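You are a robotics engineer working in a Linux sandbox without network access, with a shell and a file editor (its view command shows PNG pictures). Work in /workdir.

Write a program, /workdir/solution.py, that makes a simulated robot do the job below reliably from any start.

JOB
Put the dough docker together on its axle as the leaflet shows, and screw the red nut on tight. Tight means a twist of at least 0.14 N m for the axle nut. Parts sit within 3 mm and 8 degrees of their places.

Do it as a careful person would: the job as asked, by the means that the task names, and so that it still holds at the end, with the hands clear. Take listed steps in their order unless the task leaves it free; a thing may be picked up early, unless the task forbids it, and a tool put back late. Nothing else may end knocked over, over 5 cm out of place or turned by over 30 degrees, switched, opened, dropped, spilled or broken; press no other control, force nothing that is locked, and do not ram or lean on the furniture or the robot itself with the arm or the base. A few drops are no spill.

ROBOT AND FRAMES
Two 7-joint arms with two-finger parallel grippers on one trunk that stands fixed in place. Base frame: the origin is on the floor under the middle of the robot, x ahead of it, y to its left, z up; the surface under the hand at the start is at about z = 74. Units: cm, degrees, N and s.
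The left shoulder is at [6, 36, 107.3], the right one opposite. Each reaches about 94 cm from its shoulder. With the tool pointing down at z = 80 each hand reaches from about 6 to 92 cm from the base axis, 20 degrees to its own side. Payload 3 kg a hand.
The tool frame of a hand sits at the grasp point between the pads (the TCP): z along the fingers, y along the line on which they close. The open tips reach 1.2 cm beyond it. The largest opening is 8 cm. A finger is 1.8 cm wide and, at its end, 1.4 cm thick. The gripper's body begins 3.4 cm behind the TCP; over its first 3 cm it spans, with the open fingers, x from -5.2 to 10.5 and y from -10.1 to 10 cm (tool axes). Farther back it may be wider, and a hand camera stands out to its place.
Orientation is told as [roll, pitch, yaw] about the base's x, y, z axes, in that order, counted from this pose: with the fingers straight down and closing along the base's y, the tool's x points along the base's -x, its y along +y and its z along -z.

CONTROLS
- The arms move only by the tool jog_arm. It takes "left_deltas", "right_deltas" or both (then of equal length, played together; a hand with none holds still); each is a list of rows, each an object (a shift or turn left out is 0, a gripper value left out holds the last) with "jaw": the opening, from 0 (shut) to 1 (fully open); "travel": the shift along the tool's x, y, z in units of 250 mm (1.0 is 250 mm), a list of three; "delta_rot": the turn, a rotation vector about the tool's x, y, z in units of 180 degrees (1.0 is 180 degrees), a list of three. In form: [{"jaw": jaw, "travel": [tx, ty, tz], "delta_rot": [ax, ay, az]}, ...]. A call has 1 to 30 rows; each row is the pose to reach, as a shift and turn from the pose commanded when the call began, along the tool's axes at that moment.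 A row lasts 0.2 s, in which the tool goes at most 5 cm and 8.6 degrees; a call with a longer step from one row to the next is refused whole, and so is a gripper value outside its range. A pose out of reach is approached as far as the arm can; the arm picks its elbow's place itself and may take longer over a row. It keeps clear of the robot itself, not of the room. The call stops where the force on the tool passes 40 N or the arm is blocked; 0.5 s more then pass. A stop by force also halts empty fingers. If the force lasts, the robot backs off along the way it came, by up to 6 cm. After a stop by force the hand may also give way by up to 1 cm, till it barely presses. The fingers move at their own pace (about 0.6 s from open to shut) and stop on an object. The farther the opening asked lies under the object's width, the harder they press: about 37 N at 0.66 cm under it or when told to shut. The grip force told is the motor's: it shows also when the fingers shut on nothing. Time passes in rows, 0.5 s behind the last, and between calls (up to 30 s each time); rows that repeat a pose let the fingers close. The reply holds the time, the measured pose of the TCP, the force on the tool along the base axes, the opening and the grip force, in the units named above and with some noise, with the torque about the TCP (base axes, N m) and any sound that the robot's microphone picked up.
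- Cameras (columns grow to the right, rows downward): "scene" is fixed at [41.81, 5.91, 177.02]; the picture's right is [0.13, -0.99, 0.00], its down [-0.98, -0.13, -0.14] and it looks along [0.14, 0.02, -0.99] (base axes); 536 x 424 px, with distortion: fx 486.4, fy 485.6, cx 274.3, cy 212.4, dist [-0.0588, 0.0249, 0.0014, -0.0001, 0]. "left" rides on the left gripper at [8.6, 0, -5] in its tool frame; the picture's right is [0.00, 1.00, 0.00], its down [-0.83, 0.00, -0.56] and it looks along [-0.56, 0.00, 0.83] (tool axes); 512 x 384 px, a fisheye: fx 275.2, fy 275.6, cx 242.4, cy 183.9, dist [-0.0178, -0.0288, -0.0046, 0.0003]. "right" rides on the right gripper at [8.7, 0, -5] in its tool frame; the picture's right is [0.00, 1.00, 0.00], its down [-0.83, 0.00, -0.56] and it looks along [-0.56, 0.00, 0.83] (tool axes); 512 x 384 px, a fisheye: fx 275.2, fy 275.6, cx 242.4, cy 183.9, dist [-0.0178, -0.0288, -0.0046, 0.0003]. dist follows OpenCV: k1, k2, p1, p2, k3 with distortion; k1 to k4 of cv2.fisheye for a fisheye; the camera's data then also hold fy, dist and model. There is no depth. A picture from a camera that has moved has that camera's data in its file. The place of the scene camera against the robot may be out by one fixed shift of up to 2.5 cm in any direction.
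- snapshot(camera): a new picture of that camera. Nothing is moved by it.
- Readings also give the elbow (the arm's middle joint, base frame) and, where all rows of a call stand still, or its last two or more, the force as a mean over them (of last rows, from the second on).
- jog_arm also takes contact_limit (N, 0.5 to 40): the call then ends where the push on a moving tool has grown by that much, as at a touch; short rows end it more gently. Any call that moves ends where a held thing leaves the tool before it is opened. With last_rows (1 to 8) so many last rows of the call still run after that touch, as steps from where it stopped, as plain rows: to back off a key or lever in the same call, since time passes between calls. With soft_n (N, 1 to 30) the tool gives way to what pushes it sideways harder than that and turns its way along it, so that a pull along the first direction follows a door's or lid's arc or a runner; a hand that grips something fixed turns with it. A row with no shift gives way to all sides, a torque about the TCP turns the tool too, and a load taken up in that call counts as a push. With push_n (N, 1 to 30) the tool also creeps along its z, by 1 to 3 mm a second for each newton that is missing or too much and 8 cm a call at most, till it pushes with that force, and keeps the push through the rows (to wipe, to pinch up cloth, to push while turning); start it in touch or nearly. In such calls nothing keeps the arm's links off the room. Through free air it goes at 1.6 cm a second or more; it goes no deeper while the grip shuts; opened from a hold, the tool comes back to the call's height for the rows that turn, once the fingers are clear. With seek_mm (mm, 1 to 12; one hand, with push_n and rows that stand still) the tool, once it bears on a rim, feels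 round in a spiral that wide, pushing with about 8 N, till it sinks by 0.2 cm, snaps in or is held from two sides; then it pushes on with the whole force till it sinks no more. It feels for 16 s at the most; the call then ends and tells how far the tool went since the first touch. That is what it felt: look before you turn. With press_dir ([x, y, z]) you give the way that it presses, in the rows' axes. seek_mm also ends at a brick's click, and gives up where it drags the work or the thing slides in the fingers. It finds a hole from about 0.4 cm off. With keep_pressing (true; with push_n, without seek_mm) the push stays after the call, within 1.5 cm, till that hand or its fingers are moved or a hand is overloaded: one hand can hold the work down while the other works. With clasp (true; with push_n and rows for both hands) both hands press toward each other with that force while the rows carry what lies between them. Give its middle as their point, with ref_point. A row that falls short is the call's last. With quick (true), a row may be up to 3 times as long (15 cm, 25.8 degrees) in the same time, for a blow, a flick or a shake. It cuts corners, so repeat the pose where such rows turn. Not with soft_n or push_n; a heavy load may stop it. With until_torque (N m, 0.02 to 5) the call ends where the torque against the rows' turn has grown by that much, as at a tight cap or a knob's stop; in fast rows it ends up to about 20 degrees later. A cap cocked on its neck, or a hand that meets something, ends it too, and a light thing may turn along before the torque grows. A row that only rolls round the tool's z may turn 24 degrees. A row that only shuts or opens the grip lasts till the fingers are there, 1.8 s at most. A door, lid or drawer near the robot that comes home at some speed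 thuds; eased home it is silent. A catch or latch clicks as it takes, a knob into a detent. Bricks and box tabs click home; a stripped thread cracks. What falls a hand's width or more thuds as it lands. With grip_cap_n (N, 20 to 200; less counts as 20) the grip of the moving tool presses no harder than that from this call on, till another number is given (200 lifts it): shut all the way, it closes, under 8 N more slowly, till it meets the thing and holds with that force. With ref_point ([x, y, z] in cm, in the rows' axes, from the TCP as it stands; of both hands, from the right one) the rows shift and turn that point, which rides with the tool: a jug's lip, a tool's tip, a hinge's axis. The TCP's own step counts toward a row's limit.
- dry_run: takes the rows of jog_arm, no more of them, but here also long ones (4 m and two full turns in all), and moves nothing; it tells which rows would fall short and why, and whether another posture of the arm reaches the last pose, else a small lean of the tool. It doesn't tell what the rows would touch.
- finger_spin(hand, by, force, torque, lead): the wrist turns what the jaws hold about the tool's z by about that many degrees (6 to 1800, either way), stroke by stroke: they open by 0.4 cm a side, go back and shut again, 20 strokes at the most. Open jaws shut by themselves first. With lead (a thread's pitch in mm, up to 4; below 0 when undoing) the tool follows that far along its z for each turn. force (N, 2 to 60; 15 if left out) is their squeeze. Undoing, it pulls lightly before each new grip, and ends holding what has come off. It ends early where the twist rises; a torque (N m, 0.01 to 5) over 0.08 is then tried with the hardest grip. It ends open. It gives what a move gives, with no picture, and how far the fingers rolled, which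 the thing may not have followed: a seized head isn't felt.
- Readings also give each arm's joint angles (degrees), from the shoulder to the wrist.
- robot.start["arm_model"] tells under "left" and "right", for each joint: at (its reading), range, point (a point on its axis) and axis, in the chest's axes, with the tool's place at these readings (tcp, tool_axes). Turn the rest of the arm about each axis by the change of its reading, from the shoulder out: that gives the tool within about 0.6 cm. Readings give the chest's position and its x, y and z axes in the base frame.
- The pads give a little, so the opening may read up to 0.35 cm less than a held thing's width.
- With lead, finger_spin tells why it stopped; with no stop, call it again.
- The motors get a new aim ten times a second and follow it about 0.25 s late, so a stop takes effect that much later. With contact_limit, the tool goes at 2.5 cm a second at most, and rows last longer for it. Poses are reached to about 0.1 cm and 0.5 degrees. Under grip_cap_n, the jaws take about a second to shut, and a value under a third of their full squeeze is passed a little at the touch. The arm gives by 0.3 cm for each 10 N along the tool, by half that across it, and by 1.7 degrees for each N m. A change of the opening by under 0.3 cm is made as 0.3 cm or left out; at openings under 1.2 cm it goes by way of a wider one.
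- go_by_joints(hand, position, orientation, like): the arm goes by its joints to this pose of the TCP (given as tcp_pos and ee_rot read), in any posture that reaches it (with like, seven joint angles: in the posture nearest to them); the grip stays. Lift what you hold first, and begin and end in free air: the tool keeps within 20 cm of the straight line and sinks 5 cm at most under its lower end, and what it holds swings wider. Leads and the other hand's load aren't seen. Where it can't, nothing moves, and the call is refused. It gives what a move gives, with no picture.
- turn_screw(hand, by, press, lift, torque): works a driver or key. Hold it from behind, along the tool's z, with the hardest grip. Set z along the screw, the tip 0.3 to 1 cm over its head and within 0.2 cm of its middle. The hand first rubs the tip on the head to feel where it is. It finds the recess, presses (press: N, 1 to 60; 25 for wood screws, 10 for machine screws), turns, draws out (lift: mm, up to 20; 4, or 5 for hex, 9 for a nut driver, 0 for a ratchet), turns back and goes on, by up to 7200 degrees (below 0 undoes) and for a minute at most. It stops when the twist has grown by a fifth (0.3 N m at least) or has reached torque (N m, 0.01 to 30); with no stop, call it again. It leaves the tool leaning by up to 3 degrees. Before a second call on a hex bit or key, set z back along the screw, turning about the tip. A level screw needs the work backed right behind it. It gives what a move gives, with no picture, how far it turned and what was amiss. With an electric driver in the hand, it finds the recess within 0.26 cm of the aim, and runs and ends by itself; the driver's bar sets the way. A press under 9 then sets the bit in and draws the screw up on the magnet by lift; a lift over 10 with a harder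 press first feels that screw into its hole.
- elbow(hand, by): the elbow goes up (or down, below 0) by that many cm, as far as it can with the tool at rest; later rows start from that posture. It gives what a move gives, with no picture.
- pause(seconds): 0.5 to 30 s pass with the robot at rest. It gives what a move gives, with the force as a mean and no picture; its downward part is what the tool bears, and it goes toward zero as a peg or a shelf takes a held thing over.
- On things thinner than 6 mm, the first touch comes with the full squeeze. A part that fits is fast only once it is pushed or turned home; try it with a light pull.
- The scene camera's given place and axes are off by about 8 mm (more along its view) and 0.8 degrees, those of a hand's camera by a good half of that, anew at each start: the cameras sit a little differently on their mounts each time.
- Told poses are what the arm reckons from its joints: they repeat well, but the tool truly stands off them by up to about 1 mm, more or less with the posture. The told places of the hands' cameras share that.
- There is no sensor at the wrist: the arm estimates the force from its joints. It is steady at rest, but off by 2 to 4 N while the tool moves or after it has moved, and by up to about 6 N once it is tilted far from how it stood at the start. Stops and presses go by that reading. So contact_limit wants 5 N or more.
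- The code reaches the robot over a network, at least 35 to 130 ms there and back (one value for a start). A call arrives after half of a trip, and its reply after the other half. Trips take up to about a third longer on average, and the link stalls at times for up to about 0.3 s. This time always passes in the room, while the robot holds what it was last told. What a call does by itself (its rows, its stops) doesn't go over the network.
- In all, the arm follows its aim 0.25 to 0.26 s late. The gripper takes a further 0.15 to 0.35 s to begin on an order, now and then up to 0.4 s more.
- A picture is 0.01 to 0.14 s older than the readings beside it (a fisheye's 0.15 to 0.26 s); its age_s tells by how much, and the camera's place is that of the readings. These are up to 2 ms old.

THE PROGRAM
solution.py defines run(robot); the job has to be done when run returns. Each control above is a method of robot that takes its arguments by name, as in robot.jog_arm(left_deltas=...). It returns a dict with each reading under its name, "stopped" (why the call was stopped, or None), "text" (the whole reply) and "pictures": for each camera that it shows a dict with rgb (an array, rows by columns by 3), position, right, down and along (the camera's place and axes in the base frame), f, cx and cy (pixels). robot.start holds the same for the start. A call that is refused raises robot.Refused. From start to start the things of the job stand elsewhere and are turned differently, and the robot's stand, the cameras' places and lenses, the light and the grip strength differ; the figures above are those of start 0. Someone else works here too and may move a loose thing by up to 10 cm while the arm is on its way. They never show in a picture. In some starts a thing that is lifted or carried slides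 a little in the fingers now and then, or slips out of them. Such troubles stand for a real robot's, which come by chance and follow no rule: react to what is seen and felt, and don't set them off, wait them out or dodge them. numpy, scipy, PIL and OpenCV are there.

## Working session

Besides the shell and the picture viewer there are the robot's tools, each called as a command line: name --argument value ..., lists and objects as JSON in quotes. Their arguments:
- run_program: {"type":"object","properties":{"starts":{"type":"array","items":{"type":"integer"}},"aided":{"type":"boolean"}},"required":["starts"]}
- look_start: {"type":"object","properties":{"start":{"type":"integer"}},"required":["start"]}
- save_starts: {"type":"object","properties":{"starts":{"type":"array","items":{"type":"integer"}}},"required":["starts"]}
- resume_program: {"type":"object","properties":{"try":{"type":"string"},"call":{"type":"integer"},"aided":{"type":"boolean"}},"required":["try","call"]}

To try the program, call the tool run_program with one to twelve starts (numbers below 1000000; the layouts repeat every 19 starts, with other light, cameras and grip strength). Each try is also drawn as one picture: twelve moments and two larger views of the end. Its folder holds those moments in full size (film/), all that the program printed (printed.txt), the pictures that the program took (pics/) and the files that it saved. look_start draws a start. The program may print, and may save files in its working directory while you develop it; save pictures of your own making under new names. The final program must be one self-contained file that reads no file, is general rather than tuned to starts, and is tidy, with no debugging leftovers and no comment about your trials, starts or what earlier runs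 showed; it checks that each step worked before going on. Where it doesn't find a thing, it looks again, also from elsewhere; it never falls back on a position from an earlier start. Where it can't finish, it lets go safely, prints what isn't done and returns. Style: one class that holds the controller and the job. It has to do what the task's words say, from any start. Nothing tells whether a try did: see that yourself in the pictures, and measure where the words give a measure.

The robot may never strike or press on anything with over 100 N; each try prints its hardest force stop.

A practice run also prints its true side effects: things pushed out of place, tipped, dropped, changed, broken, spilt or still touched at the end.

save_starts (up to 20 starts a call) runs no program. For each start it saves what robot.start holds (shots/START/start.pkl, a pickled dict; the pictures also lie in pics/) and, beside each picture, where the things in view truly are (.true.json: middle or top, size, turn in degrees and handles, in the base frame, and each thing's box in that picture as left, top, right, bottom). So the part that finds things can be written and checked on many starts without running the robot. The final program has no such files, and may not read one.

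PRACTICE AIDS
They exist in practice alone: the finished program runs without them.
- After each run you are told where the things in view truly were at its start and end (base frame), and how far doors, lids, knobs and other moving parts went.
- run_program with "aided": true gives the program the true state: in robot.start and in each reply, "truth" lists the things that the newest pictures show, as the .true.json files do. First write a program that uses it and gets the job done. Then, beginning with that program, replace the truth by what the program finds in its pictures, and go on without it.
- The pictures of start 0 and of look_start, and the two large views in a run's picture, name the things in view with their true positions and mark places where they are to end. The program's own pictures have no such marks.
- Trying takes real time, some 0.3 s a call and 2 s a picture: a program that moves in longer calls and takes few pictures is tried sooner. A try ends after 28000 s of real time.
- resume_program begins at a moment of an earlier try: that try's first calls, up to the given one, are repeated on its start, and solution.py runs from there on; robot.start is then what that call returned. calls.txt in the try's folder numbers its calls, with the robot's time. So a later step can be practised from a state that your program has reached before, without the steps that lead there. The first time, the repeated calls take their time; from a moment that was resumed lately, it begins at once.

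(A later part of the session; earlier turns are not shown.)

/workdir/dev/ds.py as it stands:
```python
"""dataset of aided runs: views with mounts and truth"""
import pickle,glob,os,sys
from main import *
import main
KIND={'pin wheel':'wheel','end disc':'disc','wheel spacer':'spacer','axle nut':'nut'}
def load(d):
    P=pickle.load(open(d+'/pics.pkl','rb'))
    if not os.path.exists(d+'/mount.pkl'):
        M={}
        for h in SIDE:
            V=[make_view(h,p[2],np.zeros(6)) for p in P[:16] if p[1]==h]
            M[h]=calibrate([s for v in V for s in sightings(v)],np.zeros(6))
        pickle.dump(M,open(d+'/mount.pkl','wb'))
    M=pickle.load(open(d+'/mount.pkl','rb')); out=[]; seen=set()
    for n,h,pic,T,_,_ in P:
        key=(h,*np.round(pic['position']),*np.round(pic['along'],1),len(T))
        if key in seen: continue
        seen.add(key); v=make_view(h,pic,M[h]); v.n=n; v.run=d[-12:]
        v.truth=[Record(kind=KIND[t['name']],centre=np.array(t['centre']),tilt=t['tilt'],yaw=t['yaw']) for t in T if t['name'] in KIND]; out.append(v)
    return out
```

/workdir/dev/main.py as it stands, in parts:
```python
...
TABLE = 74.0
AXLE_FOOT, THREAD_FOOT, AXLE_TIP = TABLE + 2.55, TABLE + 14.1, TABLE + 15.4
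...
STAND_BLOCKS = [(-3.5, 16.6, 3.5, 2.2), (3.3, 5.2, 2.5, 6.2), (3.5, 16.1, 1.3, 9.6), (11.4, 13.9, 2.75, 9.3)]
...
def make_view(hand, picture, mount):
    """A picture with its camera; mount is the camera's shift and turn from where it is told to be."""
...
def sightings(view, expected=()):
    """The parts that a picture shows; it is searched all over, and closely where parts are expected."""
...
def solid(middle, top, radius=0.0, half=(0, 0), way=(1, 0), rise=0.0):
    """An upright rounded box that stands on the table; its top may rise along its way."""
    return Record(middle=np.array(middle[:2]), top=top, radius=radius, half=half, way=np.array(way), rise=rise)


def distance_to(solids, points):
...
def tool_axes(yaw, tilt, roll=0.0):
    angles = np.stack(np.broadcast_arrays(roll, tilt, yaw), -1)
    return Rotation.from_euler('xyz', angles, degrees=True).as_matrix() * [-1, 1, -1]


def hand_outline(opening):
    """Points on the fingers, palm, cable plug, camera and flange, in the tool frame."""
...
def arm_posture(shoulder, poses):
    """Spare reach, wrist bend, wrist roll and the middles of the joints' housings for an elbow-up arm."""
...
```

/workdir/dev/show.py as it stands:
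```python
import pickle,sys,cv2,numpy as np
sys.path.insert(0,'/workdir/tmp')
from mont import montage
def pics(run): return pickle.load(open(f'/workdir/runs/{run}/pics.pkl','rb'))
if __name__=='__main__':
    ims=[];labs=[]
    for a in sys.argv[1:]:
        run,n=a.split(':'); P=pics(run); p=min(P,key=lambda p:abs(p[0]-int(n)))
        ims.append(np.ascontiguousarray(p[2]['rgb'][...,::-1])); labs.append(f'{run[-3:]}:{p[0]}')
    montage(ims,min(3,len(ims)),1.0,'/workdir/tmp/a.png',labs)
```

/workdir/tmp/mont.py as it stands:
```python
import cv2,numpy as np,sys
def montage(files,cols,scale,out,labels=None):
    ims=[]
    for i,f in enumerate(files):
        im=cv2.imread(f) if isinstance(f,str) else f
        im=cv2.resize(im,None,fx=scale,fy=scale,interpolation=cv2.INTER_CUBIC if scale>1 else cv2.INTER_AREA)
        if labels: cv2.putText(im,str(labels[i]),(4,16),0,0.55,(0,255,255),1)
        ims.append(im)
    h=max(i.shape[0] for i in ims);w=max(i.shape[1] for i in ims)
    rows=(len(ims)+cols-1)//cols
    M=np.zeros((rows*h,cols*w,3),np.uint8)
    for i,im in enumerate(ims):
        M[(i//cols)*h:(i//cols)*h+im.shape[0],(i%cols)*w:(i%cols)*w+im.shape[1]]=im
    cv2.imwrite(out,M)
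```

```bash
cd /workdir && python dev/sum.py 024; sed -n 1,140p runs/024_start96/log.txt | cut -c1-230
```

```text
95 calls 553 t 879 cpu 41.89 wall-elbow 14.0 F 7 top 0.94 spin 720 720 678! 2! | 11@524 seek 0.05  
96 calls 905 t 1568 cpu 416.83 wall-elbow 13.9 F 5 top 0.97 spin  | 0@150 search; 2@274 search; 2@321 exam 0; sd; 2@365 exam 0; sd; 2@407 exam 0; sd; 2@448 exam 0; sd; 2@492 exam 0; sd; 2@536 exam 0; sd; 2@578 exam 0; sd; 2@622 exam 0; sd; 2@665 exam 0; sd; 2@709 exam 0; sd (+8) Stopped: the spacer could not be put on the axle. Not done: spacer, wheel, spacer, wheel, spacer, wheel, spacer, wheel, disc, nut.
100 calls 808 t 1080 cpu 92.78 wall-elbow 14.2 F 3 top 0.03 spin  | 0@159 SLIP z=83.42; 0@183 regain False; 3@307 SLIP z=83.46; 3@328 regain False; sd; sd; sd; 8@604 touch 0.31; 9@651 touch 1.67; 9@652 miss; 9@662 touch 1.66; 9@663 miss; 9@673 touch 1.71; 9@674 miss; 9@684 touch 1.70; 9@685 miss; 9@695 touch 1.66; 9@696 miss; 9@706 touch 1.66; 9@707 miss; 9@717 touch 1.62; 9@718 miss (+14) Stopped: the wheel could not be put on the axle. Not done: wheel, disc, nut.
102 calls 641 t 1034 cpu 50.37 wall-elbow 16.3 F 15 top 0.90 spin 720 720 673! 2! | 1@183 miss; 1@186 search; sd; sd; 9@518 touch 0.97; 11@611 seek -0.05  
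107 calls 578 t 902 cpu 44.29 wall-elbow 23.5 F 8 top 0.94 spin 720 720 720 2! | sd; 11@550 seek -0.03  
108 calls 654 t 1026 cpu 74.17 wall-elbow 18.9 F 10 top 0.94 spin 720 720 674! 2! | sd; 3@267 miss; sd; 10@533 search; sd; 11@625 seek 0.02  
111 calls 756 t 1195 cpu 51.38 wall-elbow 13.9 F 10 top 0.00 spin 720 720 678! 2! | 4@293 SLIP z=93.97; 4@316 regain False; 4@319 search; 4@367 exam 0.0; 5@425 seek 0.81; sd; sd; 9@632 miss; 11@727 seek 0.38  
112 calls 599 t 939 cpu 42.11 wall-elbow 18.5 F 6 top 0.10 spin 720 720 720 2! | 5@313 seek 3.54; sd; 9@452 SLIP z=89.52; 9@474 regain False; 9@477 search; 11@571 seek 0.02  
   0     0.0 > survey
 130   154.5 axle {'left': array([63.35,  0.89]), 'right': array([63.19,  1.04])} mount {'left': array([ 0.04,  0.27, -0.6 , -0.01,  0.01, -0.  ]), 'right': array([0., 0., 0., 0., 0., 0.])}
 130   154.5 parts [<wheel [46.86 16.23 74.  ]> <disc [ 70.56 -36.25  74.  ]> <spacer [ 57.15 -25.51  74.  ]> <disc [43.68 -1.   74.  ]> <wheel [75.98  6.87 74.  ]> <spacer [68.99 -2.13 74.  ]> <spacer [ 71.62 -17.23  74.  ]> <whe
 130   154.5 > add_part disc
 130   154.5   = plan disc -> <disc [43.68 -1.   74.  ] right [43.68 -1.   75.45 50.    0.  ] rel=0 sure=True lean=0,0 direct=True cost=0.8>
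 130   154.5   > approach disc
 130   154.5     = plan disc -> <disc [43.68 -1.   74.  ] right [43.68 -1.   75.45 50.    0.  ] rel=0 sure=True lean=0,0 direct=True cost=0.8>
 140   174.1     = plan disc -> <disc [ 70.56 -36.25  74.  ] right [ 70.96 -36.25  75.59 180.    10.  ] rel=10 sure=True lean=0,0 direct=False cost=8.4>
 150   191.2     = plan disc -> None
 150   191.2   > search disc 1
 201   262.0     = plan disc -> <disc [43.63 -1.03 74.  ] left [ 43.63  -1.03  75.45 -50.     0.  ] rel=0 sure=True lean=0,0 direct=True cost=0.8>
 201   262.0   > approach disc
 201   262.0     = plan disc -> <disc [43.63 -1.03 74.  ] left [ 43.63  -1.03  75.45 -50.     0.  ] rel=0 sure=True lean=0,0 direct=True cost=0.8>
 210   273.4     = plan disc -> <disc [43.68 -1.05 74.  ] left [ 43.68  -1.05  75.45 -50.     0.  ] rel=0 sure=True lean=0,0 direct=True cost=0.0>
 210   273.4   < approach <disc [43.68 -1.05 74.  ] left [ 43.68  -1.05  75.45 -50.     0.  ] rel=0 sure=True lean=0,0 direct=True cost=0.0>
 210   273.4   > pick <disc [43.68 -1.05 74.  ] left [ 43.68  -1.05  75.45 -50.     0.  ] rel=0 sure=True lean=0,0 direct=True cost=0.0>
 213   280.5     = lower left 75.45 -> 0.00
 215   283.2     = holds left -> True 3.25
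 215   283.2     = holds left -> True 3.25
 215   283.2   < pick True
 221   290.9   = holds left -> True 3.25
 221   290.9   > thread_on left disc
 223   292.0     HELD end disc centre-tcp [-0.05  0.11 -1.1 ] tilt 0 w 3.25
 225   297.4     = lower left 86.60 15 -> 0.00
 226   298.6     ! jog_arm left  pos [63.39 0.94 86.58] w 4.76 {'heard': 'thud'}
 226   298.6   < thread_on True
 229   300.6   = top_score left disc -> 1.00
 229   300.6 > add_part wheel
 229   300.6   = plan wheel -> <wheel [50.82 -8.87 74.  ] right [50.82 -8.87 75.45 34.91  0.  ] rel=0 sure=True lean=0,0 direct=True cost=0.5>
 229   300.6   > approach wheel
 229   300.6     = plan wheel -> <wheel [50.82 -8.87 74.  ] right [50.82 -8.87 75.45 34.91  0.  ] rel=0 sure=True lean=0,0 direct=True cost=0.5>
 245   319.2     = plan wheel -> <wheel [60.71 32.14 74.  ] left [60.71 32.14 75.45 -7.74  0.  ] rel=0 sure=True lean=0,0 direct=True cost=0.5>
 256   333.2     = plan wheel -> <wheel [60.79 32.12 74.  ] left [60.79 32.12 75.45 -8.12  0.  ] rel=0 sure=True lean=0,0 direct=True cost=0.0>
 256   333.2   < approach <wheel [60.79 32.12 74.  ] left [60.79 32.12 75.45 -8.12  0.  ] rel=0 sure=True lean=0,0 direct=True cost=0.0>
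 256   333.2   > pick <wheel [60.79 32.12 74.  ] left [60.79 32.12 75.45 -8.12  0.  ] rel=0 sure=True lean=0,0 direct=True cost=0.0>
 259   340.2     = lower left 75.45 -> 0.00
 261   343.1     = holds left -> True 4.73
 261   343.1     = holds left -> True 4.73
 261   343.1   < pick True
 266   348.9   = holds left -> True 4.73
 266   348.9   > thread_on left wheel
 268   350.0     HELD pin wheel centre-tcp [-0.15  0.01 -0.8 ] tilt 0 w 4.73
 270   355.2     = lower left 86.60 15 -> 0.00
 271   356.4   < thread_on True
 274   358.5   = top_score left wheel -> 0.97
 274   358.5 > add_part spacer
 274   358.5   > search spacer 0
 287   375.0     = plan spacer -> <spacer [ 71.66 -17.22  74.  ] right [ 71.66 -17.22  75.45  10.     0.  ] rel=0 sure=True lean=0,0 direct=True cost=0.5>
 287   375.0   > approach spacer
 287   375.0     = plan spacer -> <spacer [ 71.66 -17.22  74.  ] right [ 71.66 -17.22  75.45  10.     0.  ] rel=0 sure=True lean=0,0 direct=True cost=0.5>
 303   398.4     = plan spacer -> <spacer [ 71.8 -16.8  74. ] right [ 71.8  -16.8   75.45  10.     0.  ] rel=0 sure=False lean=0,0 direct=False cost=-2.9>
 303   398.4   < approach <spacer [ 71.8 -16.8  74. ] right [ 71.8  -16.8   75.45  10.     0.  ] rel=0 sure=False lean=0,0 direct=False cost=-2.9>
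 303   398.4   > examine <spacer [ 71.8 -16.8  74. ] right [ 71.8  -16.8   75.45  10.     0.  ] rel=0 sure=False lean=0,0 direct=False cost=-2.9>
 321   428.8   < examine <spacer [ 71.8 -16.8  74. ] right [ 71.8  -16.8   75.45 150.     0.  ] rel=0 sure=False lean=0,0 direct=False cost=-2.4>
 321   428.8   > pick <spacer [ 71.8 -16.8  74. ] right [ 71.8  -16.8   75.45 150.     0.  ] rel=0 sure=False lean=0,0 direct=False cost=-2.4>
 325   439.3     = lower right 75.45 -> 0.00
 327   441.4     = holds right -> True 1.80
 327   441.4     = holds right -> True 1.80
 327   441.4   < pick True
 327   441.4   = holds right -> True 1.80
 327   441.4   > set_down right 0
 327   441.4     = holds right -> True 1.80
 337   458.7     = lower right 75.45 -> 0.00
 339   460.9     = holds right -> False 3.31
 339   460.9     = holds right -> False 3.31
 339   460.9     = holds right -> False 3.31
 342   462.8   = plan spacer -> <spacer [ 71.4 -23.   74. ] right [ 71.4  -23.    75.45   0.     0.  ] rel=0 sure=False lean=0,0 direct=False cost=-2.7>
 342   462.8   > approach spacer
 342   462.8     = plan spacer -> <spacer [ 71.4 -23.   74. ] right [ 71.4  -23.    75.45   0.     0.  ] rel=0 sure=False lean=0,0 direct=False cost=-2.7>
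 346   487.5     = plan spacer -> <spacer [ 71.6 -23.   74. ] right [ 71.6  -23.    75.45   0.     0.  ] rel=0 sure=False lean=0,0 direct=False cost=-2.9>
 346   487.5   < approach <spacer [ 71.6 -23.   74. ] right [ 71.6  -23.    75.45   0.     0.  ] rel=0 sure=False lean=0,0 direct=False cost=-2.9>
 346   487.5   > examine <spacer [ 71.6 -23.   74. ] right [ 71.6  -23.    75.45   0.     0.  ] rel=0 sure=False lean=0,0 direct=False cost=-2.9>
 365   521.6   < examine <spacer [ 71.6 -23.   74. ] right [ 71.6  -23.    75.45   0.     0.  ] rel=0 sure=False lean=0,0 direct=False cost=-2.4>
 365   521.6   > pick <spacer [ 71.6 -23.   74. ] right [ 71.6  -23.    75.45   0.     0.  ] rel=0 sure=False lean=0,0 direct=False cost=-2.4>
 374   540.9     = lower right 75.45 -> 0.00
 376   543.0     = holds right -> True 1.80
 376   543.0     = holds right -> True 1.80
 376   543.0   < pick True
 376   543.0   = holds right -> True 1.80
 376   543.0   > set_down right 0
 376   543.0     = holds right -> True 1.80
 379   549.7     = lower right 75.45 -> 0.00
 381   552.3     = holds right -> False 3.31
 381   552.3     = holds right -> False 3.31
 381   552.3     = holds right -> False 3.31
 384   554.1   = plan spacer -> <spacer [ 71. -23.  74.] right [ 71.   -23.    75.45   0.     0.  ] rel=0 sure=False lean=0,0 direct=False cost=-2.7>
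 384   554.1   > approach spacer
 384   554.1     = plan spacer -> <spacer [ 71. -23.  74.] right [ 71.   -23.    75.45   0.     0.  ] rel=0 sure=False lean=0,0 direct=False cost=-2.7>
 388   573.2     = plan spacer -> <spacer [ 71.2 -23.   74. ] right [ 71.2  -23.    75.45   0.     0.  ] rel=0 sure=False lean=0,0 direct=False cost=-2.9>
 388   573.2   < approach <spacer [ 71.2 -23.   74. ] right [ 71.2  -23.    75.45   0.     0.  ] rel=0 sure=False lean=0,0 direct=False cost=-2.9>
 388   573.2   > examine <spacer [ 71.2 -23.   74. ] right [ 71.2  -23.    75.45   0.     0.  ] rel=0 sure=False lean=0,0 direct=False cost=-2.9>
 407   603.9   < examine <spacer [ 71.2 -23.   74. ] right [ 71.2  -23.    75.45   0.     0.  ] rel=0 sure=False lean=0,0 direct=False cost=-2.4>
 407   603.9   > pick <spacer [ 71.2 -23.   74. ] right [ 71.2  -23.    75.45   0.     0.  ] rel=0 sure=False lean=0,0 direct=False cost=-2.4>
 416   622.5     = lower right 75.45 -> 0.00
 418   624.8     = holds right -> True 1.80
 418   624.8     = holds right -> True 1.80
 418   624.8   < pick True
 418   624.8   = holds right -> True 1.80
 418   624.8   > set_down right 0
 418   624.8     = holds right -> True 1.80
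 421   631.5     = lower right 75.45 -> 0.00
 423   633.9     = holds right -> False 3.31
 423   633.9     = holds right -> False 3.31
 423   633.9     = holds right -> False 3.31
 426   635.8   = plan spacer -> <spacer [ 71.  -22.8  74. ] right [ 71.   -22.8   75.45   0.     0.  ] rel=0 sure=False lean=0,0 direct=False cost=-2.7>
 426   635.8   > approach spacer
 426   635.8     = plan spacer -> <spacer [ 71.  -22.8  74. ] right [ 71.   -22.8   75.45   0.     0.  ] rel=0 sure=False lean=0,0 direct=False cost=-2.7>
 430   654.8     = plan spacer -> <spacer [ 71.2 -22.8  74. ] right [ 71.2  -22.8   75.45   0.     0.  ] rel=0 sure=False lean=0,0 direct=False cost=-2.9>
 430   654.8   < approach <spacer [ 71.2 -22.8  74. ] right [ 71.2  -22.8   75.45   0.     0.  ] rel=0 sure=False lean=0,0 direct=False cost=-2.9>
 430   654.8   > examine <spacer [ 71.2 -22.8  74. ] right [ 71.2  -22.8   75.45   0.     0.  ] rel=0 sure=False lean=0,0 direct=False cost=-2.9>
 448   683.8   < examine <spacer [ 71.2 -22.8  74. ] right [ 71.2  -22.8   75.45   0.     0.  ] rel=0 sure=False lean=0,0 direct=False cost=-2.4>
 448   683.8   > pick <spacer [ 71.2 -22.8  74. ] right [ 71.2  -22.8   75.45   0.     0.  ] rel=0 sure=False lean=0,0 direct=False cost=-2.4>
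 457   702.5     = lower right 75.45 -> 0.00
 459   705.0     = holds right -> True 1.80
 459   705.0     = holds right -> True 1.80
 459   705.0   < pick True
 459   705.0   = holds right -> True 1.80
 459   705.0   > set_down right 0
 459   705.0     = holds right -> True 1.80
 462   711.7     = lower right 75.45 -> 0.00
 464   714.1     = holds right -> False 3.31
 464   714.1     = holds right -> False 3.31
 464   714.1     = holds right -> False 3.31
 467   716.0   = plan spacer -> <spacer [ 71. -23.  74.] right [ 71.   -23.    75.45   0.     0.  ] rel=0 sure=False lean=0,0 direct=False cost=-2.7>
 467   716.0   > approach spacer
 467   716.0     = plan spacer -> <spacer [ 71. -23.  74.] right [ 71.   -23.    75.45   0.     0.  ] rel=0 sure=False lean=0,0 direct=False cost=-2.7>
 471   734.5     = plan spacer -> <spacer [ 71.2 -23.   74. ] right [ 71.2  -23.    75.45   0.     0.  ] rel=0 sure=False lean=0,0 direct=False cost=-2.9>
 471   734.5   < approach <spacer [ 71.2 -23.   74. ] right [ 71.2  -23.    75.45   0.     0.  ] rel=0 sure=False lean=0,0 direct=False cost=-2.9>
 471   734.5   > examine <spacer [ 71.2 -23.   74. ] right [ 71.2  -23.    75.45   0.     0.  ] rel=0 sure=False lean=0,0 direct=False cost=-2.9>
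 492   766.0   < examine <spacer [ 71.2 -23.   74. ] right [ 71.2  -23.    75.45   0.     0.  ] rel=0 sure=False lean=0,0 direct=False cost=-2.4>
 492   766.0   > pick <spacer [ 71.2 -23.   74. ] right [ 71.2  -23.    75.45   0.     0.  ] rel=0 sure=False lean=0,0 direct=False cost=-2.4>
 501   786.2     = lower right 75.45 -> 0.00
 503   788.4     = holds right -> True 1.80
 503   788.4     = holds right -> True 1.80
 503   788.4   < pick True
 503   788.4   = holds right -> True 1.80
 503   788.4   > set_down right 0
 503   788.4     = holds right -> True 1.80
 506   795.1     = lower right 75.45 -> 0.00
 508   797.7     = holds right -> False 3.31
```

```bash
cd /workdir && export OMP_NUM_THREADS=1 OPENBLAS_NUM_THREADS=1 && cat > dev/t27.py <<'E'
from ds import *
np.set_printoptions(precision=2,suppress=True,linewidth=200)
P=pickle.load(open('../runs/024_start96/pics.pkl','rb'))
for n,h,pic,T,_,_ in P[:22]:
    v=make_view(h,pic,np.zeros(6))
    if h=='right' or n<20:
        print(n,h,v.white,[(p.kind[0],p.sure and 1 or 0,round(p.misfit,2),round(float(p.oversize),2)) for p in sightings(v)])
E
cd dev && python t27.py | sed 's/np.float64//g'; python show.py 024_start96:45 024_start96:139 024_start96:302 024_start96:209 024_start96:244 024_start96:345
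```

```text
5 left [127. 123. 108.] [('n', 1, (0.07), -0.01), ('d', 1, (0.17), -0.0), ('d', 0, (0.6), -0.2), ('d', 1, (0.17), -0.02), ('d', 0, (0.5), -0.11), ('w', 1, (0.22), 0.0), ('w', 1, (0.27), -0.02), ('w', 1, (0.25), -0.03)]
12 left [103. 100.  87.] [('s', 1, (0.2), -0.03), ('s', 1, (0.16), -0.01), ('s', 1, (0.15), -0.01), ('n', 1, (0.07), -0.01), ('d', 1, (0.16), 0.01), ('w', 1, (0.26), -0.02), ('w', 1, (0.23), -0.04), ('w', 1, (0.21), -0.01), ('w', 1, (0.21), -0.02)]
15 left [103.  99.  86.] [('s', 1, (0.18), -0.02), ('s', 1, (0.19), -0.01), ('n', 0, (0.31), -0.37), ('d', 0, (0.55), -0.34), ('d', 0, (0.58), -0.23), ('w', 1, (0.25), -0.02), ('w', 1, (0.26), -0.01)]
32 right [133. 133. 119.] [('s', 1, (0.1), 0.04), ('n', 1, (0.09), 0.04), ('d', 0, (0.29), 0.08), ('d', 0, (0.31), 0.13), ('w', 1, (0.37), 0.05), ('w', 1, (0.3), 0.04)]
39 right [119. 118. 103.] [('s', 1, (0.11), 0.05), ('s', 0, (0.15), 0.06), ('s', 0, (0.12), 0.06), ('s', 0, (0.11), 0.07), ('n', 1, (0.07), 0.04), ('d', 0, (0.32), 0.09), ('d', 0, (0.36), -0.06), ('w', 0, (0.67), -0.03), ('w', 1, (0.33), 0.05)]
42 right [129. 129. 115.] [('s', 1, (0.13), 0.05), ('s', 1, (0.11), 0.05), ('s', 1, (0.13), 0.04), ('n', 0, (0.41), -0.25), ('d', 0, (0.33), -0.09), ('d', 0, (0.67), -0.33), ('d', 0, (0.63), -0.25), ('w', 0, (0.36), 0.06)]
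49 right [147. 147. 132.] [('s', 0, (0.09), 0.07), ('s', 0, (0.12), 0.08), ('d', 1, (0.33), -0.04)]
105 right [94. 93. 82.] [('s', 0, (0.19), 0.1), ('s', 0, (0.14), 0.11), ('n', 0, (0.06), 0.07), ('d', 0, (0.27), 0.11), ('w', 0, (0.31), 0.06), ('w', 0, (0.29), 0.1)]
114 right [97. 96. 85.] [('s', 0, (0.35), 0.07), ('s', 0, (0.26), 0.1), ('s', 0, (0.14), 0.08), ('n', 0, (0.08), 0.07), ('d', 0, (0.51), 0.03), ('d', 0, (0.25), 0.11), ('d', 0, (0.52), 0.05), ('d', 0, (0.67), -0.04), ('w', 0, (0.38), 0.08), ('w', 0, (0.34), 0.09), ('w', 0, (0.31), 0.11)]
122 right [96.  95.5 84. ] [('s', 0, (0.16), 0.09), ('s', 0, (0.1), 0.08), ('n', 0, (0.11), 0.07), ('d', 0, (0.67), -0.06), ('d', 0, (0.55), -0.19), ('w', 0, (0.37), 0.1), ('w', 1, (0.34), 0.05), ('w', 0, (0.35), 0.07), ('w', 0, (0.35), 0.08)]
130 right [97. 95. 83.] [('s', 0, (0.29), 0.18), ('s', 0, (0.12), 0.08), ('s', 0, (0.11), 0.08), ('n', 0, (0.09), 0.07), ('d', 0, (0.66), -0.25), ('d', 0, (0.27), 0.09), ('w', 0, (0.34), 0.09), ('w', 1, (0.34), 0.05)]
140 right [96. 97. 86.] [('d', 0, (0.29), 0.16), ('w', 0, (0.46), 0.15)]
150 right [114. 113. 100.] [('d', 0, (0.59), -0.28)]
159 right [97. 97. 86.] [('s', 1, (0.14), 0.03), ('s', 0, (0.16), 0.09), ('n', 1, (0.06), 0.06), ('d', 0, (0.31), 0.08), ('d', 0, (0.27), 0.1), ('d', 0, (0.55), -0.07), ('d', 0, (0.42), 0.02), ('w', 1, (0.3), 0.04), ('w', 1, (0.26), 0.04), ('w', 0, (0.35), 0.08), ('w', 1, (0.32), 0.05)]
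166 right [116. 115. 101.] [('s', 1, (0.14), 0.05), ('s', 0, (0.12), 0.06), ('n', 0, (0.07), 0.07), ('d', 0, (0.27), 0.09), ('d', 0, (0.67), -0.24), ('w', 1, (0.28), 0.05), ('w', 1, (0.25), 0.05), ('w', 1, (0.28), 0.04)]
172 right [106.5 107.   95. ] [('n', 1, (0.08), 0.05), ('d', 0, (0.26), 0.08), ('w', 0, (0.33), 0.06), ('w', 1, (0.28), 0.05), ('w', 0, (0.37), 0.09)]
176 right [110. 108.  95.] [('s', 1, (0.14), 0.06), ('s', 0, (0.39), 0.01), ('n', 1, (0.05), 0.06), ('d', 0, (0.55), -0.02), ('d', 0, (0.29), 0.09), ('w', 1, (0.26), 0.05), ('w', 0, (0.32), 0.06), ('w', 0, (0.3), 0.07)]
```

View /workdir/tmp/a.png

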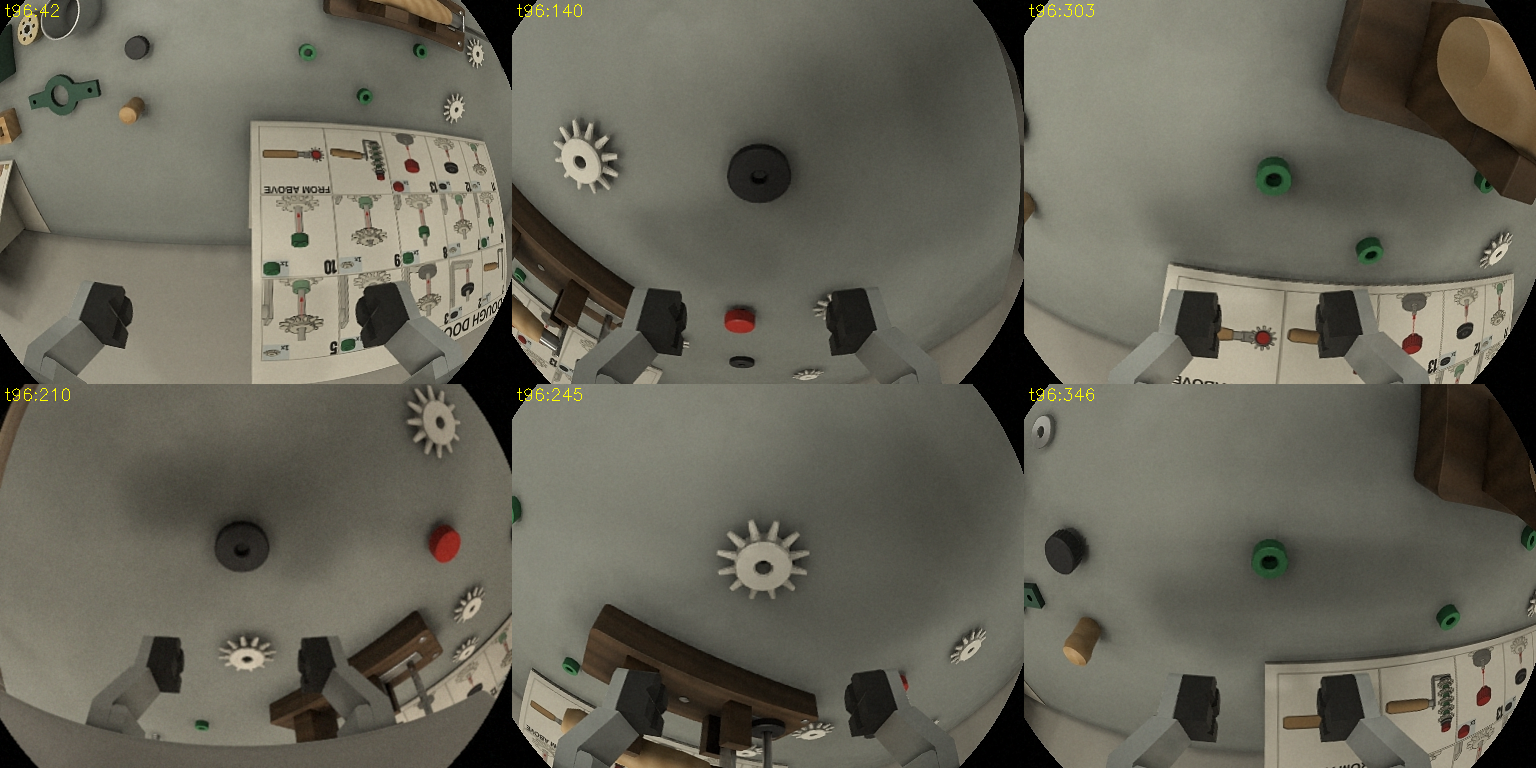

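```bash
cd /workdir && grep -n "" runs/024_start100/log.txt | awk -F: '$1>0' | grep -E "^[0-9]+: *(5[89][0-9]|6[0-9][0-9]) " | cut -d: -f2- | cut -c1-220 | head -70; grep -n "85\.[0-9]* *-[01]\.[0-9]* " runs/021_start100/log.txt | cut -c1-200 | head -12
```

```text
 590   788.7     = plan spacer -> <spacer [ 66.77 -12.89  74.  ] right [ 66.64 -12.87  75.74 -10.   -30.  ] rel=-30 sure=True lean=0,0 direct=False cost=6.7>
 590   788.7   < approach <spacer [ 66.77 -12.89  74.  ] right [ 66.64 -12.87  75.74 -10.   -30.  ] rel=-30 sure=True lean=0,0 direct=False cost=6.7>
 590   788.7   > pick <spacer [ 66.77 -12.89  74.  ] right [ 66.64 -12.87  75.74 -10.   -30.  ] rel=-30 sure=True lean=0,0 direct=False cost=6.7>
 593   797.3     = lower right 75.74 -> 0.00
 595   799.6     = holds right -> True 1.67
 595   799.6     = holds right -> True 1.67
 595   799.6   < pick True
 595   799.6   = holds right -> True 1.67
 595   799.6   > set_down right -30
 595   799.6     = holds right -> True 1.67
 604   815.7     ! jog_arm right row 10 (right hand): the force on the tool changed by as much as was asked pos [61.20 -16.91 76.05] w 1.65 {}
 604   815.7     = lower right 75.74 -> 0.31
 607   819.2     = holds right -> False 3.15
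 607   819.2     = holds right -> False 3.15
 607   819.2     = holds right -> False 3.15
 610   821.1   = plan spacer -> <spacer [ 61.13 -16.73  74.  ] right [ 61.13 -16.73  75.45  30.     0.  ] rel=0 sure=True lean=0,0 direct=True cost=0.8>
 610   821.1   > approach spacer
 610   821.1     = plan spacer -> <spacer [ 61.13 -16.73  74.  ] right [ 61.13 -16.73  75.45  30.     0.  ] rel=0 sure=True lean=0,0 direct=True cost=0.8>
 617   828.0     = plan spacer -> <spacer [ 61.14 -16.69  74.  ] right [ 61.14 -16.69  75.45  30.     0.  ] rel=0 sure=True lean=0,0 direct=True cost=0.0>
 617   828.0   < approach <spacer [ 61.14 -16.69  74.  ] right [ 61.14 -16.69  75.45  30.     0.  ] rel=0 sure=True lean=0,0 direct=True cost=0.0>
 617   828.0   > pick <spacer [ 61.14 -16.69  74.  ] right [ 61.14 -16.69  75.45  30.     0.  ] rel=0 sure=True lean=0,0 direct=True cost=0.0>
 620   834.9     = lower right 75.45 -> 0.00
 622   837.0     = holds right -> True 1.79
 622   837.0     = holds right -> True 1.79
 622   837.0   < pick True
 629   844.7   = holds right -> True 1.79
 629   844.7   > thread_on right spacer
 631   845.7     HELD wheel spacer centre-tcp [ 0.07 -0.07 -0.8 ] tilt 0 w 1.79
 633   850.9     = lower right 86.70 15 -> 0.00
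 634   852.0   < thread_on True
 637   854.1   = top_score right spacer -> 1.00
 637   854.1 > add_part wheel
 637   854.1   = plan wheel -> <wheel [85.82 -0.92 74.  ] right [ 85.32  -1.2   75.74 209.57  30.  ] rel=30 sure=True lean=0,0 direct=False cost=11.0>
 637   854.1   > approach wheel
 637   854.1     = plan wheel -> <wheel [85.82 -0.92 74.  ] right [ 85.32  -1.2   75.74 209.57  30.  ] rel=30 sure=True lean=0,0 direct=False cost=11.0>
 648   872.6     = plan wheel -> <wheel [85.87 -0.98 74.  ] right [ 85.37  -1.27  75.74 209.64  30.  ] rel=30 sure=True lean=0,0 direct=False cost=10.6>
 648   872.6   < approach <wheel [85.87 -0.98 74.  ] right [ 85.37  -1.27  75.74 209.64  30.  ] rel=30 sure=True lean=0,0 direct=False cost=10.6>
 648   872.6   > pick <wheel [85.87 -0.98 74.  ] right [ 85.37  -1.27  75.74 209.64  30.  ] rel=30 sure=True lean=0,0 direct=False cost=10.6>
 651   879.5     ! jog_arm right row 7 (right hand): the force on the tool changed by as much as was asked pos [85.47 -1.24 77.41] w 6.29 {}
 651   879.5     = lower right 75.74 -> 1.67
 652   880.6     = holds right -> False 6.29
 652   880.6     = holds right -> False 6.29
 652   880.6   < pick False
 652   880.6   = holds right -> False 6.29
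 655   882.5   = plan wheel -> <wheel [85.87 -0.97 74.  ] right [ 85.37  -1.26  75.74 209.69  30.  ] rel=30 sure=True lean=0,0 direct=False cost=12.6>
 655   882.5   > approach wheel
 655   882.5     = plan wheel -> <wheel [85.87 -0.97 74.  ] right [ 85.37  -1.26  75.74 209.69  30.  ] rel=30 sure=True lean=0,0 direct=False cost=12.6>
 659   886.4     = plan wheel -> <wheel [85.89 -0.99 74.  ] right [ 85.39  -1.27  75.74 209.81  30.  ] rel=30 sure=True lean=0,0 direct=False cost=12.7>
 659   886.4   < approach <wheel [85.89 -0.99 74.  ] right [ 85.39  -1.27  75.74 209.81  30.  ] rel=30 sure=True lean=0,0 direct=False cost=12.7>
 659   886.4   > pick <wheel [85.89 -0.99 74.  ] right [ 85.39  -1.27  75.74 209.81  30.  ] rel=30 sure=True lean=0,0 direct=False cost=12.7>
 662   893.1     ! jog_arm right row 7 (right hand): the force on the tool changed by as much as was asked pos [85.47 -1.26 77.40] w 6.29 {}
 662   893.1     = lower right 75.74 -> 1.66
 663   894.2     = holds right -> False 6.29
 663   894.2     = holds right -> False 6.29
 663   894.2   < pick False
 663   894.2   = holds right -> False 6.29
 666   896.0   = plan wheel -> <wheel [85.86 -0.99 74.  ] right [ 85.36  -1.28  75.74 209.72  30.  ] rel=30 sure=True lean=0,0 direct=False cost=14.8>
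 666   896.0   > approach wheel
 666   896.0     = plan wheel -> <wheel [85.86 -0.99 74.  ] right [ 85.36  -1.28  75.74 209.72  30.  ] rel=30 sure=True lean=0,0 direct=False cost=14.8>
 670   900.4     = plan wheel -> <wheel [85.86 -1.01 74.  ] right [ 85.36  -1.29  75.74 209.68  30.  ] rel=30 sure=True lean=0,0 direct=False cost=14.8>
 670   900.4   < approach <wheel [85.86 -1.01 74.  ] right [ 85.36  -1.29  75.74 209.68  30.  ] rel=30 sure=True lean=0,0 direct=False cost=14.8>
 670   900.4   > pick <wheel [85.86 -1.01 74.  ] right [ 85.36  -1.29  75.74 209.68  30.  ] rel=30 sure=True lean=0,0 direct=False cost=14.8>
 673   907.5     ! jog_arm right row 7 (right hand): the force on the tool changed by as much as was asked pos [85.42 -1.19 77.45] w 6.29 {}
 673   907.5     = lower right 75.74 -> 1.71
 674   908.5     = holds right -> False 6.29
 674   908.5     = holds right -> False 6.29
 674   908.5   < pick False
 674   908.5   = holds right -> False 6.29
 677   910.3   = plan wheel -> <wheel [85.86 -0.99 74.  ] right [ 85.36  -1.27  75.74 209.74  30.  ] rel=30 sure=True lean=0,0 direct=False cost=16.8>
 677   910.3   > approach wheel
3: 139   172.0 parts [<spacer [ 53.09 -12.19  74.  ]> <spacer [ 64.71 -17.49  74.  ]> <spacer [ 66.7  -12.89  74.  ]> <spacer [ 74.11 -29.05  74.  ]> <wheel [85.11 22.04 74.  ]> <wheel [85.51 -9.36 74
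154: 397   509.2   = plan wheel -> <wheel [85.83 -0.92 74.  ] right [ 84.97  -1.23  75.72 199.64  25.  ] direct=False cost=9.1>
156: 397   509.2     = plan wheel -> <wheel [85.83 -0.92 74.  ] right [ 84.97  -1.23  75.72 199.64  25.  ] direct=False cost=9.1>
157: 408   526.6     = plan wheel -> <wheel [85.84 -1.   74.  ] right [ 84.97  -1.3   75.72 199.65  25.  ] direct=False cost=8.5>
158: 408   526.6   < approach <wheel [85.84 -1.   74.  ] right [ 84.97  -1.3   75.72 199.65  25.  ] direct=False cost=8.5>
159: 408   526.6   > pick <wheel [85.84 -1.   74.  ] right [ 84.97  -1.3   75.72 199.65  25.  ] direct=False cost=8.5>
165: 412   534.3   > set_down <wheel [85.84 -1.   74.  ] right [ 84.97  -1.3   75.72 199.65  25.  ] direct=False cost=8.5>
```

```bash
cd /workdir && python dev/show.py 024_start100:648 024_start100:659 024_start100:670 024_start100:800 024_start100:42 024_start100:598
```

```text
(no output)
```

View /workdir/tmp/a.png

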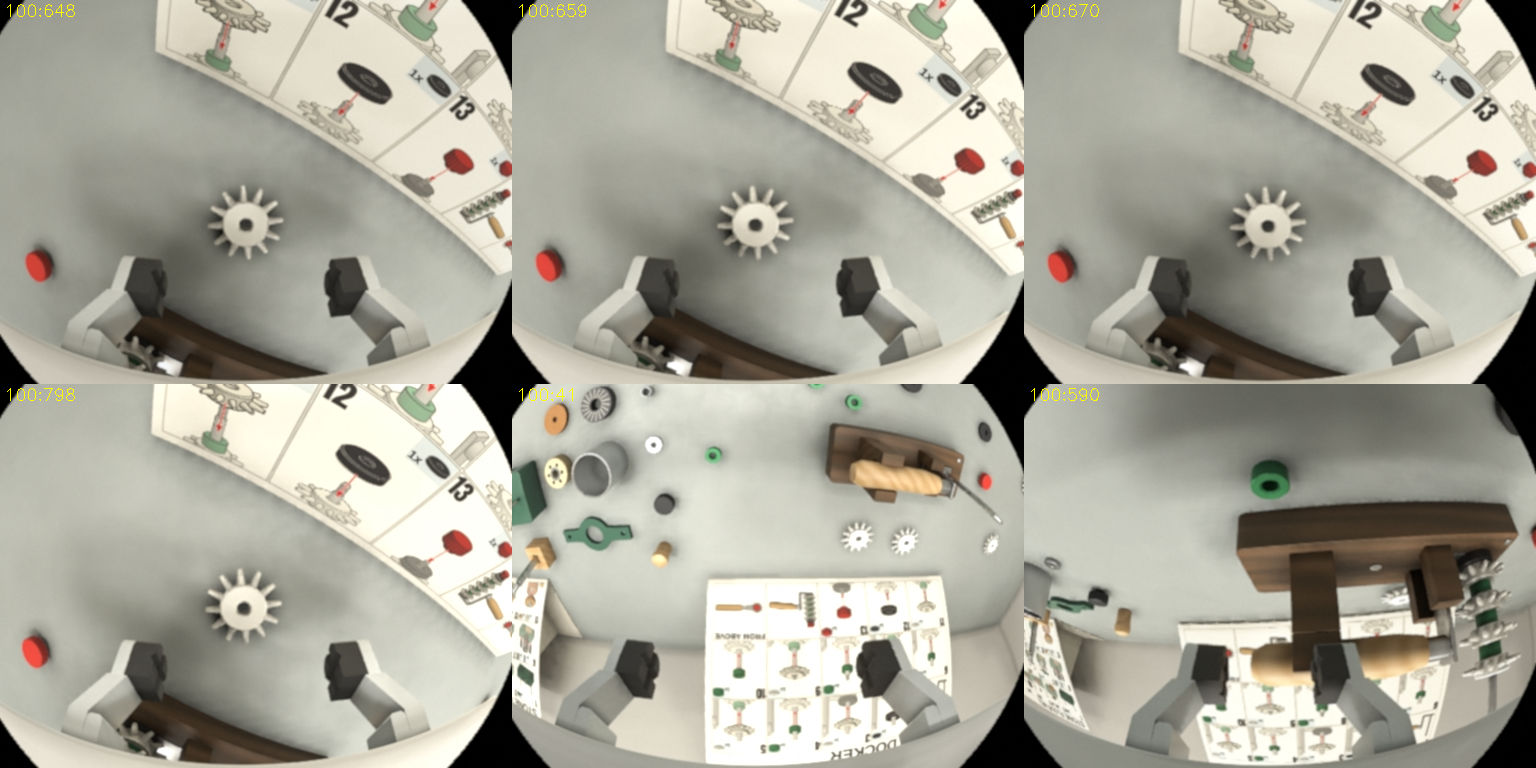

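```bash
cd /workdir/dev && export OMP_NUM_THREADS=1 OPENBLAS_NUM_THREADS=1 && cat > t28.py <<'E'
from ds import *
np.set_printoptions(precision=2,suppress=True,linewidth=200)
R=pickle.load(open('../runs/024_start100/readings.pkl','rb'))
for n,name,h,kw,r in R:
    if n in (649,650,651,652,662,673,604):
        print(n,name,r['right_tcp_pos'],r['right_ee_rot'],r['right_force'],r['right_wrist_torque'],r['right_joint angles'],r['right_elbow']); 
        if n==651: print(r['text']); r0=r
pose=np.array([[85.47,-1.24,77.41,209.64,30]])
out=hand_outline(6.25); pts=pose[0,:3]+out@tool_axes(209.64,30).T
axle=np.array([73.35,1.0]); way=np.array([0,-1.])
blocks = [solid(axle + way * (start + end) / 2, TABLE + height, half=((end - start) / 2, half_width), way=way) for start, end, half_width, height in STAND_BLOCKS]
for nm,s in [('axle',solid(axle,AXLE_TIP,.39)),('stack',solid(axle,86.1,2.5))]+list(enumerate(blocks)):
    d=distance_to([s],pts); i=d.argmin(); print(nm,d[i],out[i],pts[i])
st=pickle.load(open('../shots/0/start.pkl','rb'))
sh=np.add(st['chest position'],st['arm_model']['right']['point'][0])
print(arm_posture(sh,pose))
E
python t28.py; ls ../runs/024_start100/film; grep -n "" ../runs/024_start100/calls.txt | sed -n '648,653p' | cut -c1-150
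```

```text
604 jog_arm [61.2, -16.91, 76.05] [0.2, -29.9, 89.7] [-1.8, 0.1, -0.5] [0.2, -0.09, -0.43] [-7.8, 39.9, 23.8, 118.8, 39.3, 23.1, -116.0] [32.28, -36.3, 126.7]
649 jog_arm [85.42, -1.23, 83.84] [-0.1, 29.9, -150.4] [-1.5, -0.4, 0.1] [0.11, 0.16, -0.3] [18.3, 67.5, 8.5, 56.7, -6.2, 26.5, -185.3] [36.3, -24.7, 111.91]
650 jog_arm [85.38, -1.2, 77.84] [-0.1, 29.9, -150.4] [-1.6, -0.2, 0.1] [0.06, 0.01, -0.34] [18.7, 76.5, 8.8, 49.0, -7.0, 25.3, -185.5] [36.5, -24.28, 106.79]
651 jog_arm [85.47, -1.24, 77.41] [-0.8, 29.5, -151.2] [-0.8, -1.5, 1.3] [0.27, 0.18, -0.26] [18.6, 77.9, 9.3, 46.9, -6.9, 26.5, -185.4] [36.49, -24.3, 106.0]
time: 879.5
left_tcp_pos: [52.92, 34.98, 112.05]
left_ee_rot: [-0.1, 0.3, 0.0]
left_force: [-0.5, 0.8, -1.0]
left_wrist_torque: [0.05, 0.0, 0.02]
left_grip_width: 3.21
left_grip_force: 0.2
left_joint angles: [7.0, -15.4, -5.3, 127.9, -1.4, 67.7, 2.4]
left_elbow: [5.59, 36.81, 139.91]
right_tcp_pos: [85.47, -1.24, 77.41]
right_ee_rot: [-0.8, 29.5, -151.2]
right_force: [-0.8, -1.5, 1.3]
right_wrist_torque: [0.27, 0.18, -0.26]
right_grip_width: 6.29
right_grip_force: 0.1
right_joint angles: [18.6, 77.9, 9.3, 46.9, -6.9, 26.5, -185.4]
right_elbow: [36.49, -24.3, 106.0]
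right joints allow a turn about the tool's z of: [320.0, -30.0]
chest position: [-0.01, -0.01, 107.32]
chest axes: [[1.0, 0.0, 0.0001], [0.0, 1.0, 0.0], [-0.0001, 0.0, 1.0]]
stopped in row 7 (right hand): the force on the tool changed by as much as was asked; the commanded pose now lies on the row's line, as far along as the tool got
652 jog_arm [85.3, -1.13, 83.57] [0.8, 29.9, -150.4] [-1.7, -0.1, -1.1] [0.18, 0.03, -0.21] [18.3, 67.6, 8.6, 57.0, -8.5, 26.1, -183.2] [36.3, -24.69, 111.79]
662 jog_arm [85.47, -1.26, 77.4] [-0.9, 29.2, -150.8] [-0.4, -0.7, 2.2] [0.07, 0.26, -0.17] [17.9, 78.2, 10.7, 46.4, -8.6, 27.2, -185.3] [36.5, -24.51, 105.8]
673 jog_arm [85.42, -1.19, 77.45] [-1.0, 29.4, -150.7] [0.2, 1.2, 1.2] [-0.09, 0.32, -0.46] [17.3, 78.1, 11.9, 46.9, -10.3, 26.8, -184.7] [36.6, -24.7, 105.89]
axle 2.680384383477205 [ -1.64  -5.04 -14.  ] [75.66 -1.02 88.72]
stack 0.7104582752118533 [-2.6  -8.42 -8.  ] [75.87  2.99 83.04]
0 3.063919873726756 [-5.2 -2.  -4.5] [78.61 -2.84 78.71]
1 1.8046613507000382 [-5.2 -2.  -7. ] [77.52 -3.46 80.87]
2 1.7890416455608023 [ -4.84  -2.16 -11.6 ] [75.72 -4.31 85.03]
3 3.4015382471641282 [ -4.84   2.16 -11.6 ] [77.85 -8.06 85.03]
(array([1.19]), array([37.29]), array([-186.48]), array([[[ 76.47,  -6.36,  95.34],
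        [ 69.27,  -8.93,  90.99],
        [ 66.52,  -2.5 ,  90.99],
        [ 58.44,  -7.04,  94.87],
        [ 60.8 , -12.56,  94.87],
        [ 38.56, -29.14, 106.25]]]))
00_0s.png
01_34s.png
02_80s.png
03_119s.png
04_173s.png
05_269s.png
06_371s.png
07_566s.png
08_662s.png
09_776s.png
10_961s.png
11_1080s.png
648:648 872.7 s snapshot
649:649 874.5 s jog_arm
650:650 877.5 s jog_arm
651:651 879.5 s jog_arm
652:652 880.6 s jog_arm
653:653 881.4 s jog_arm
```

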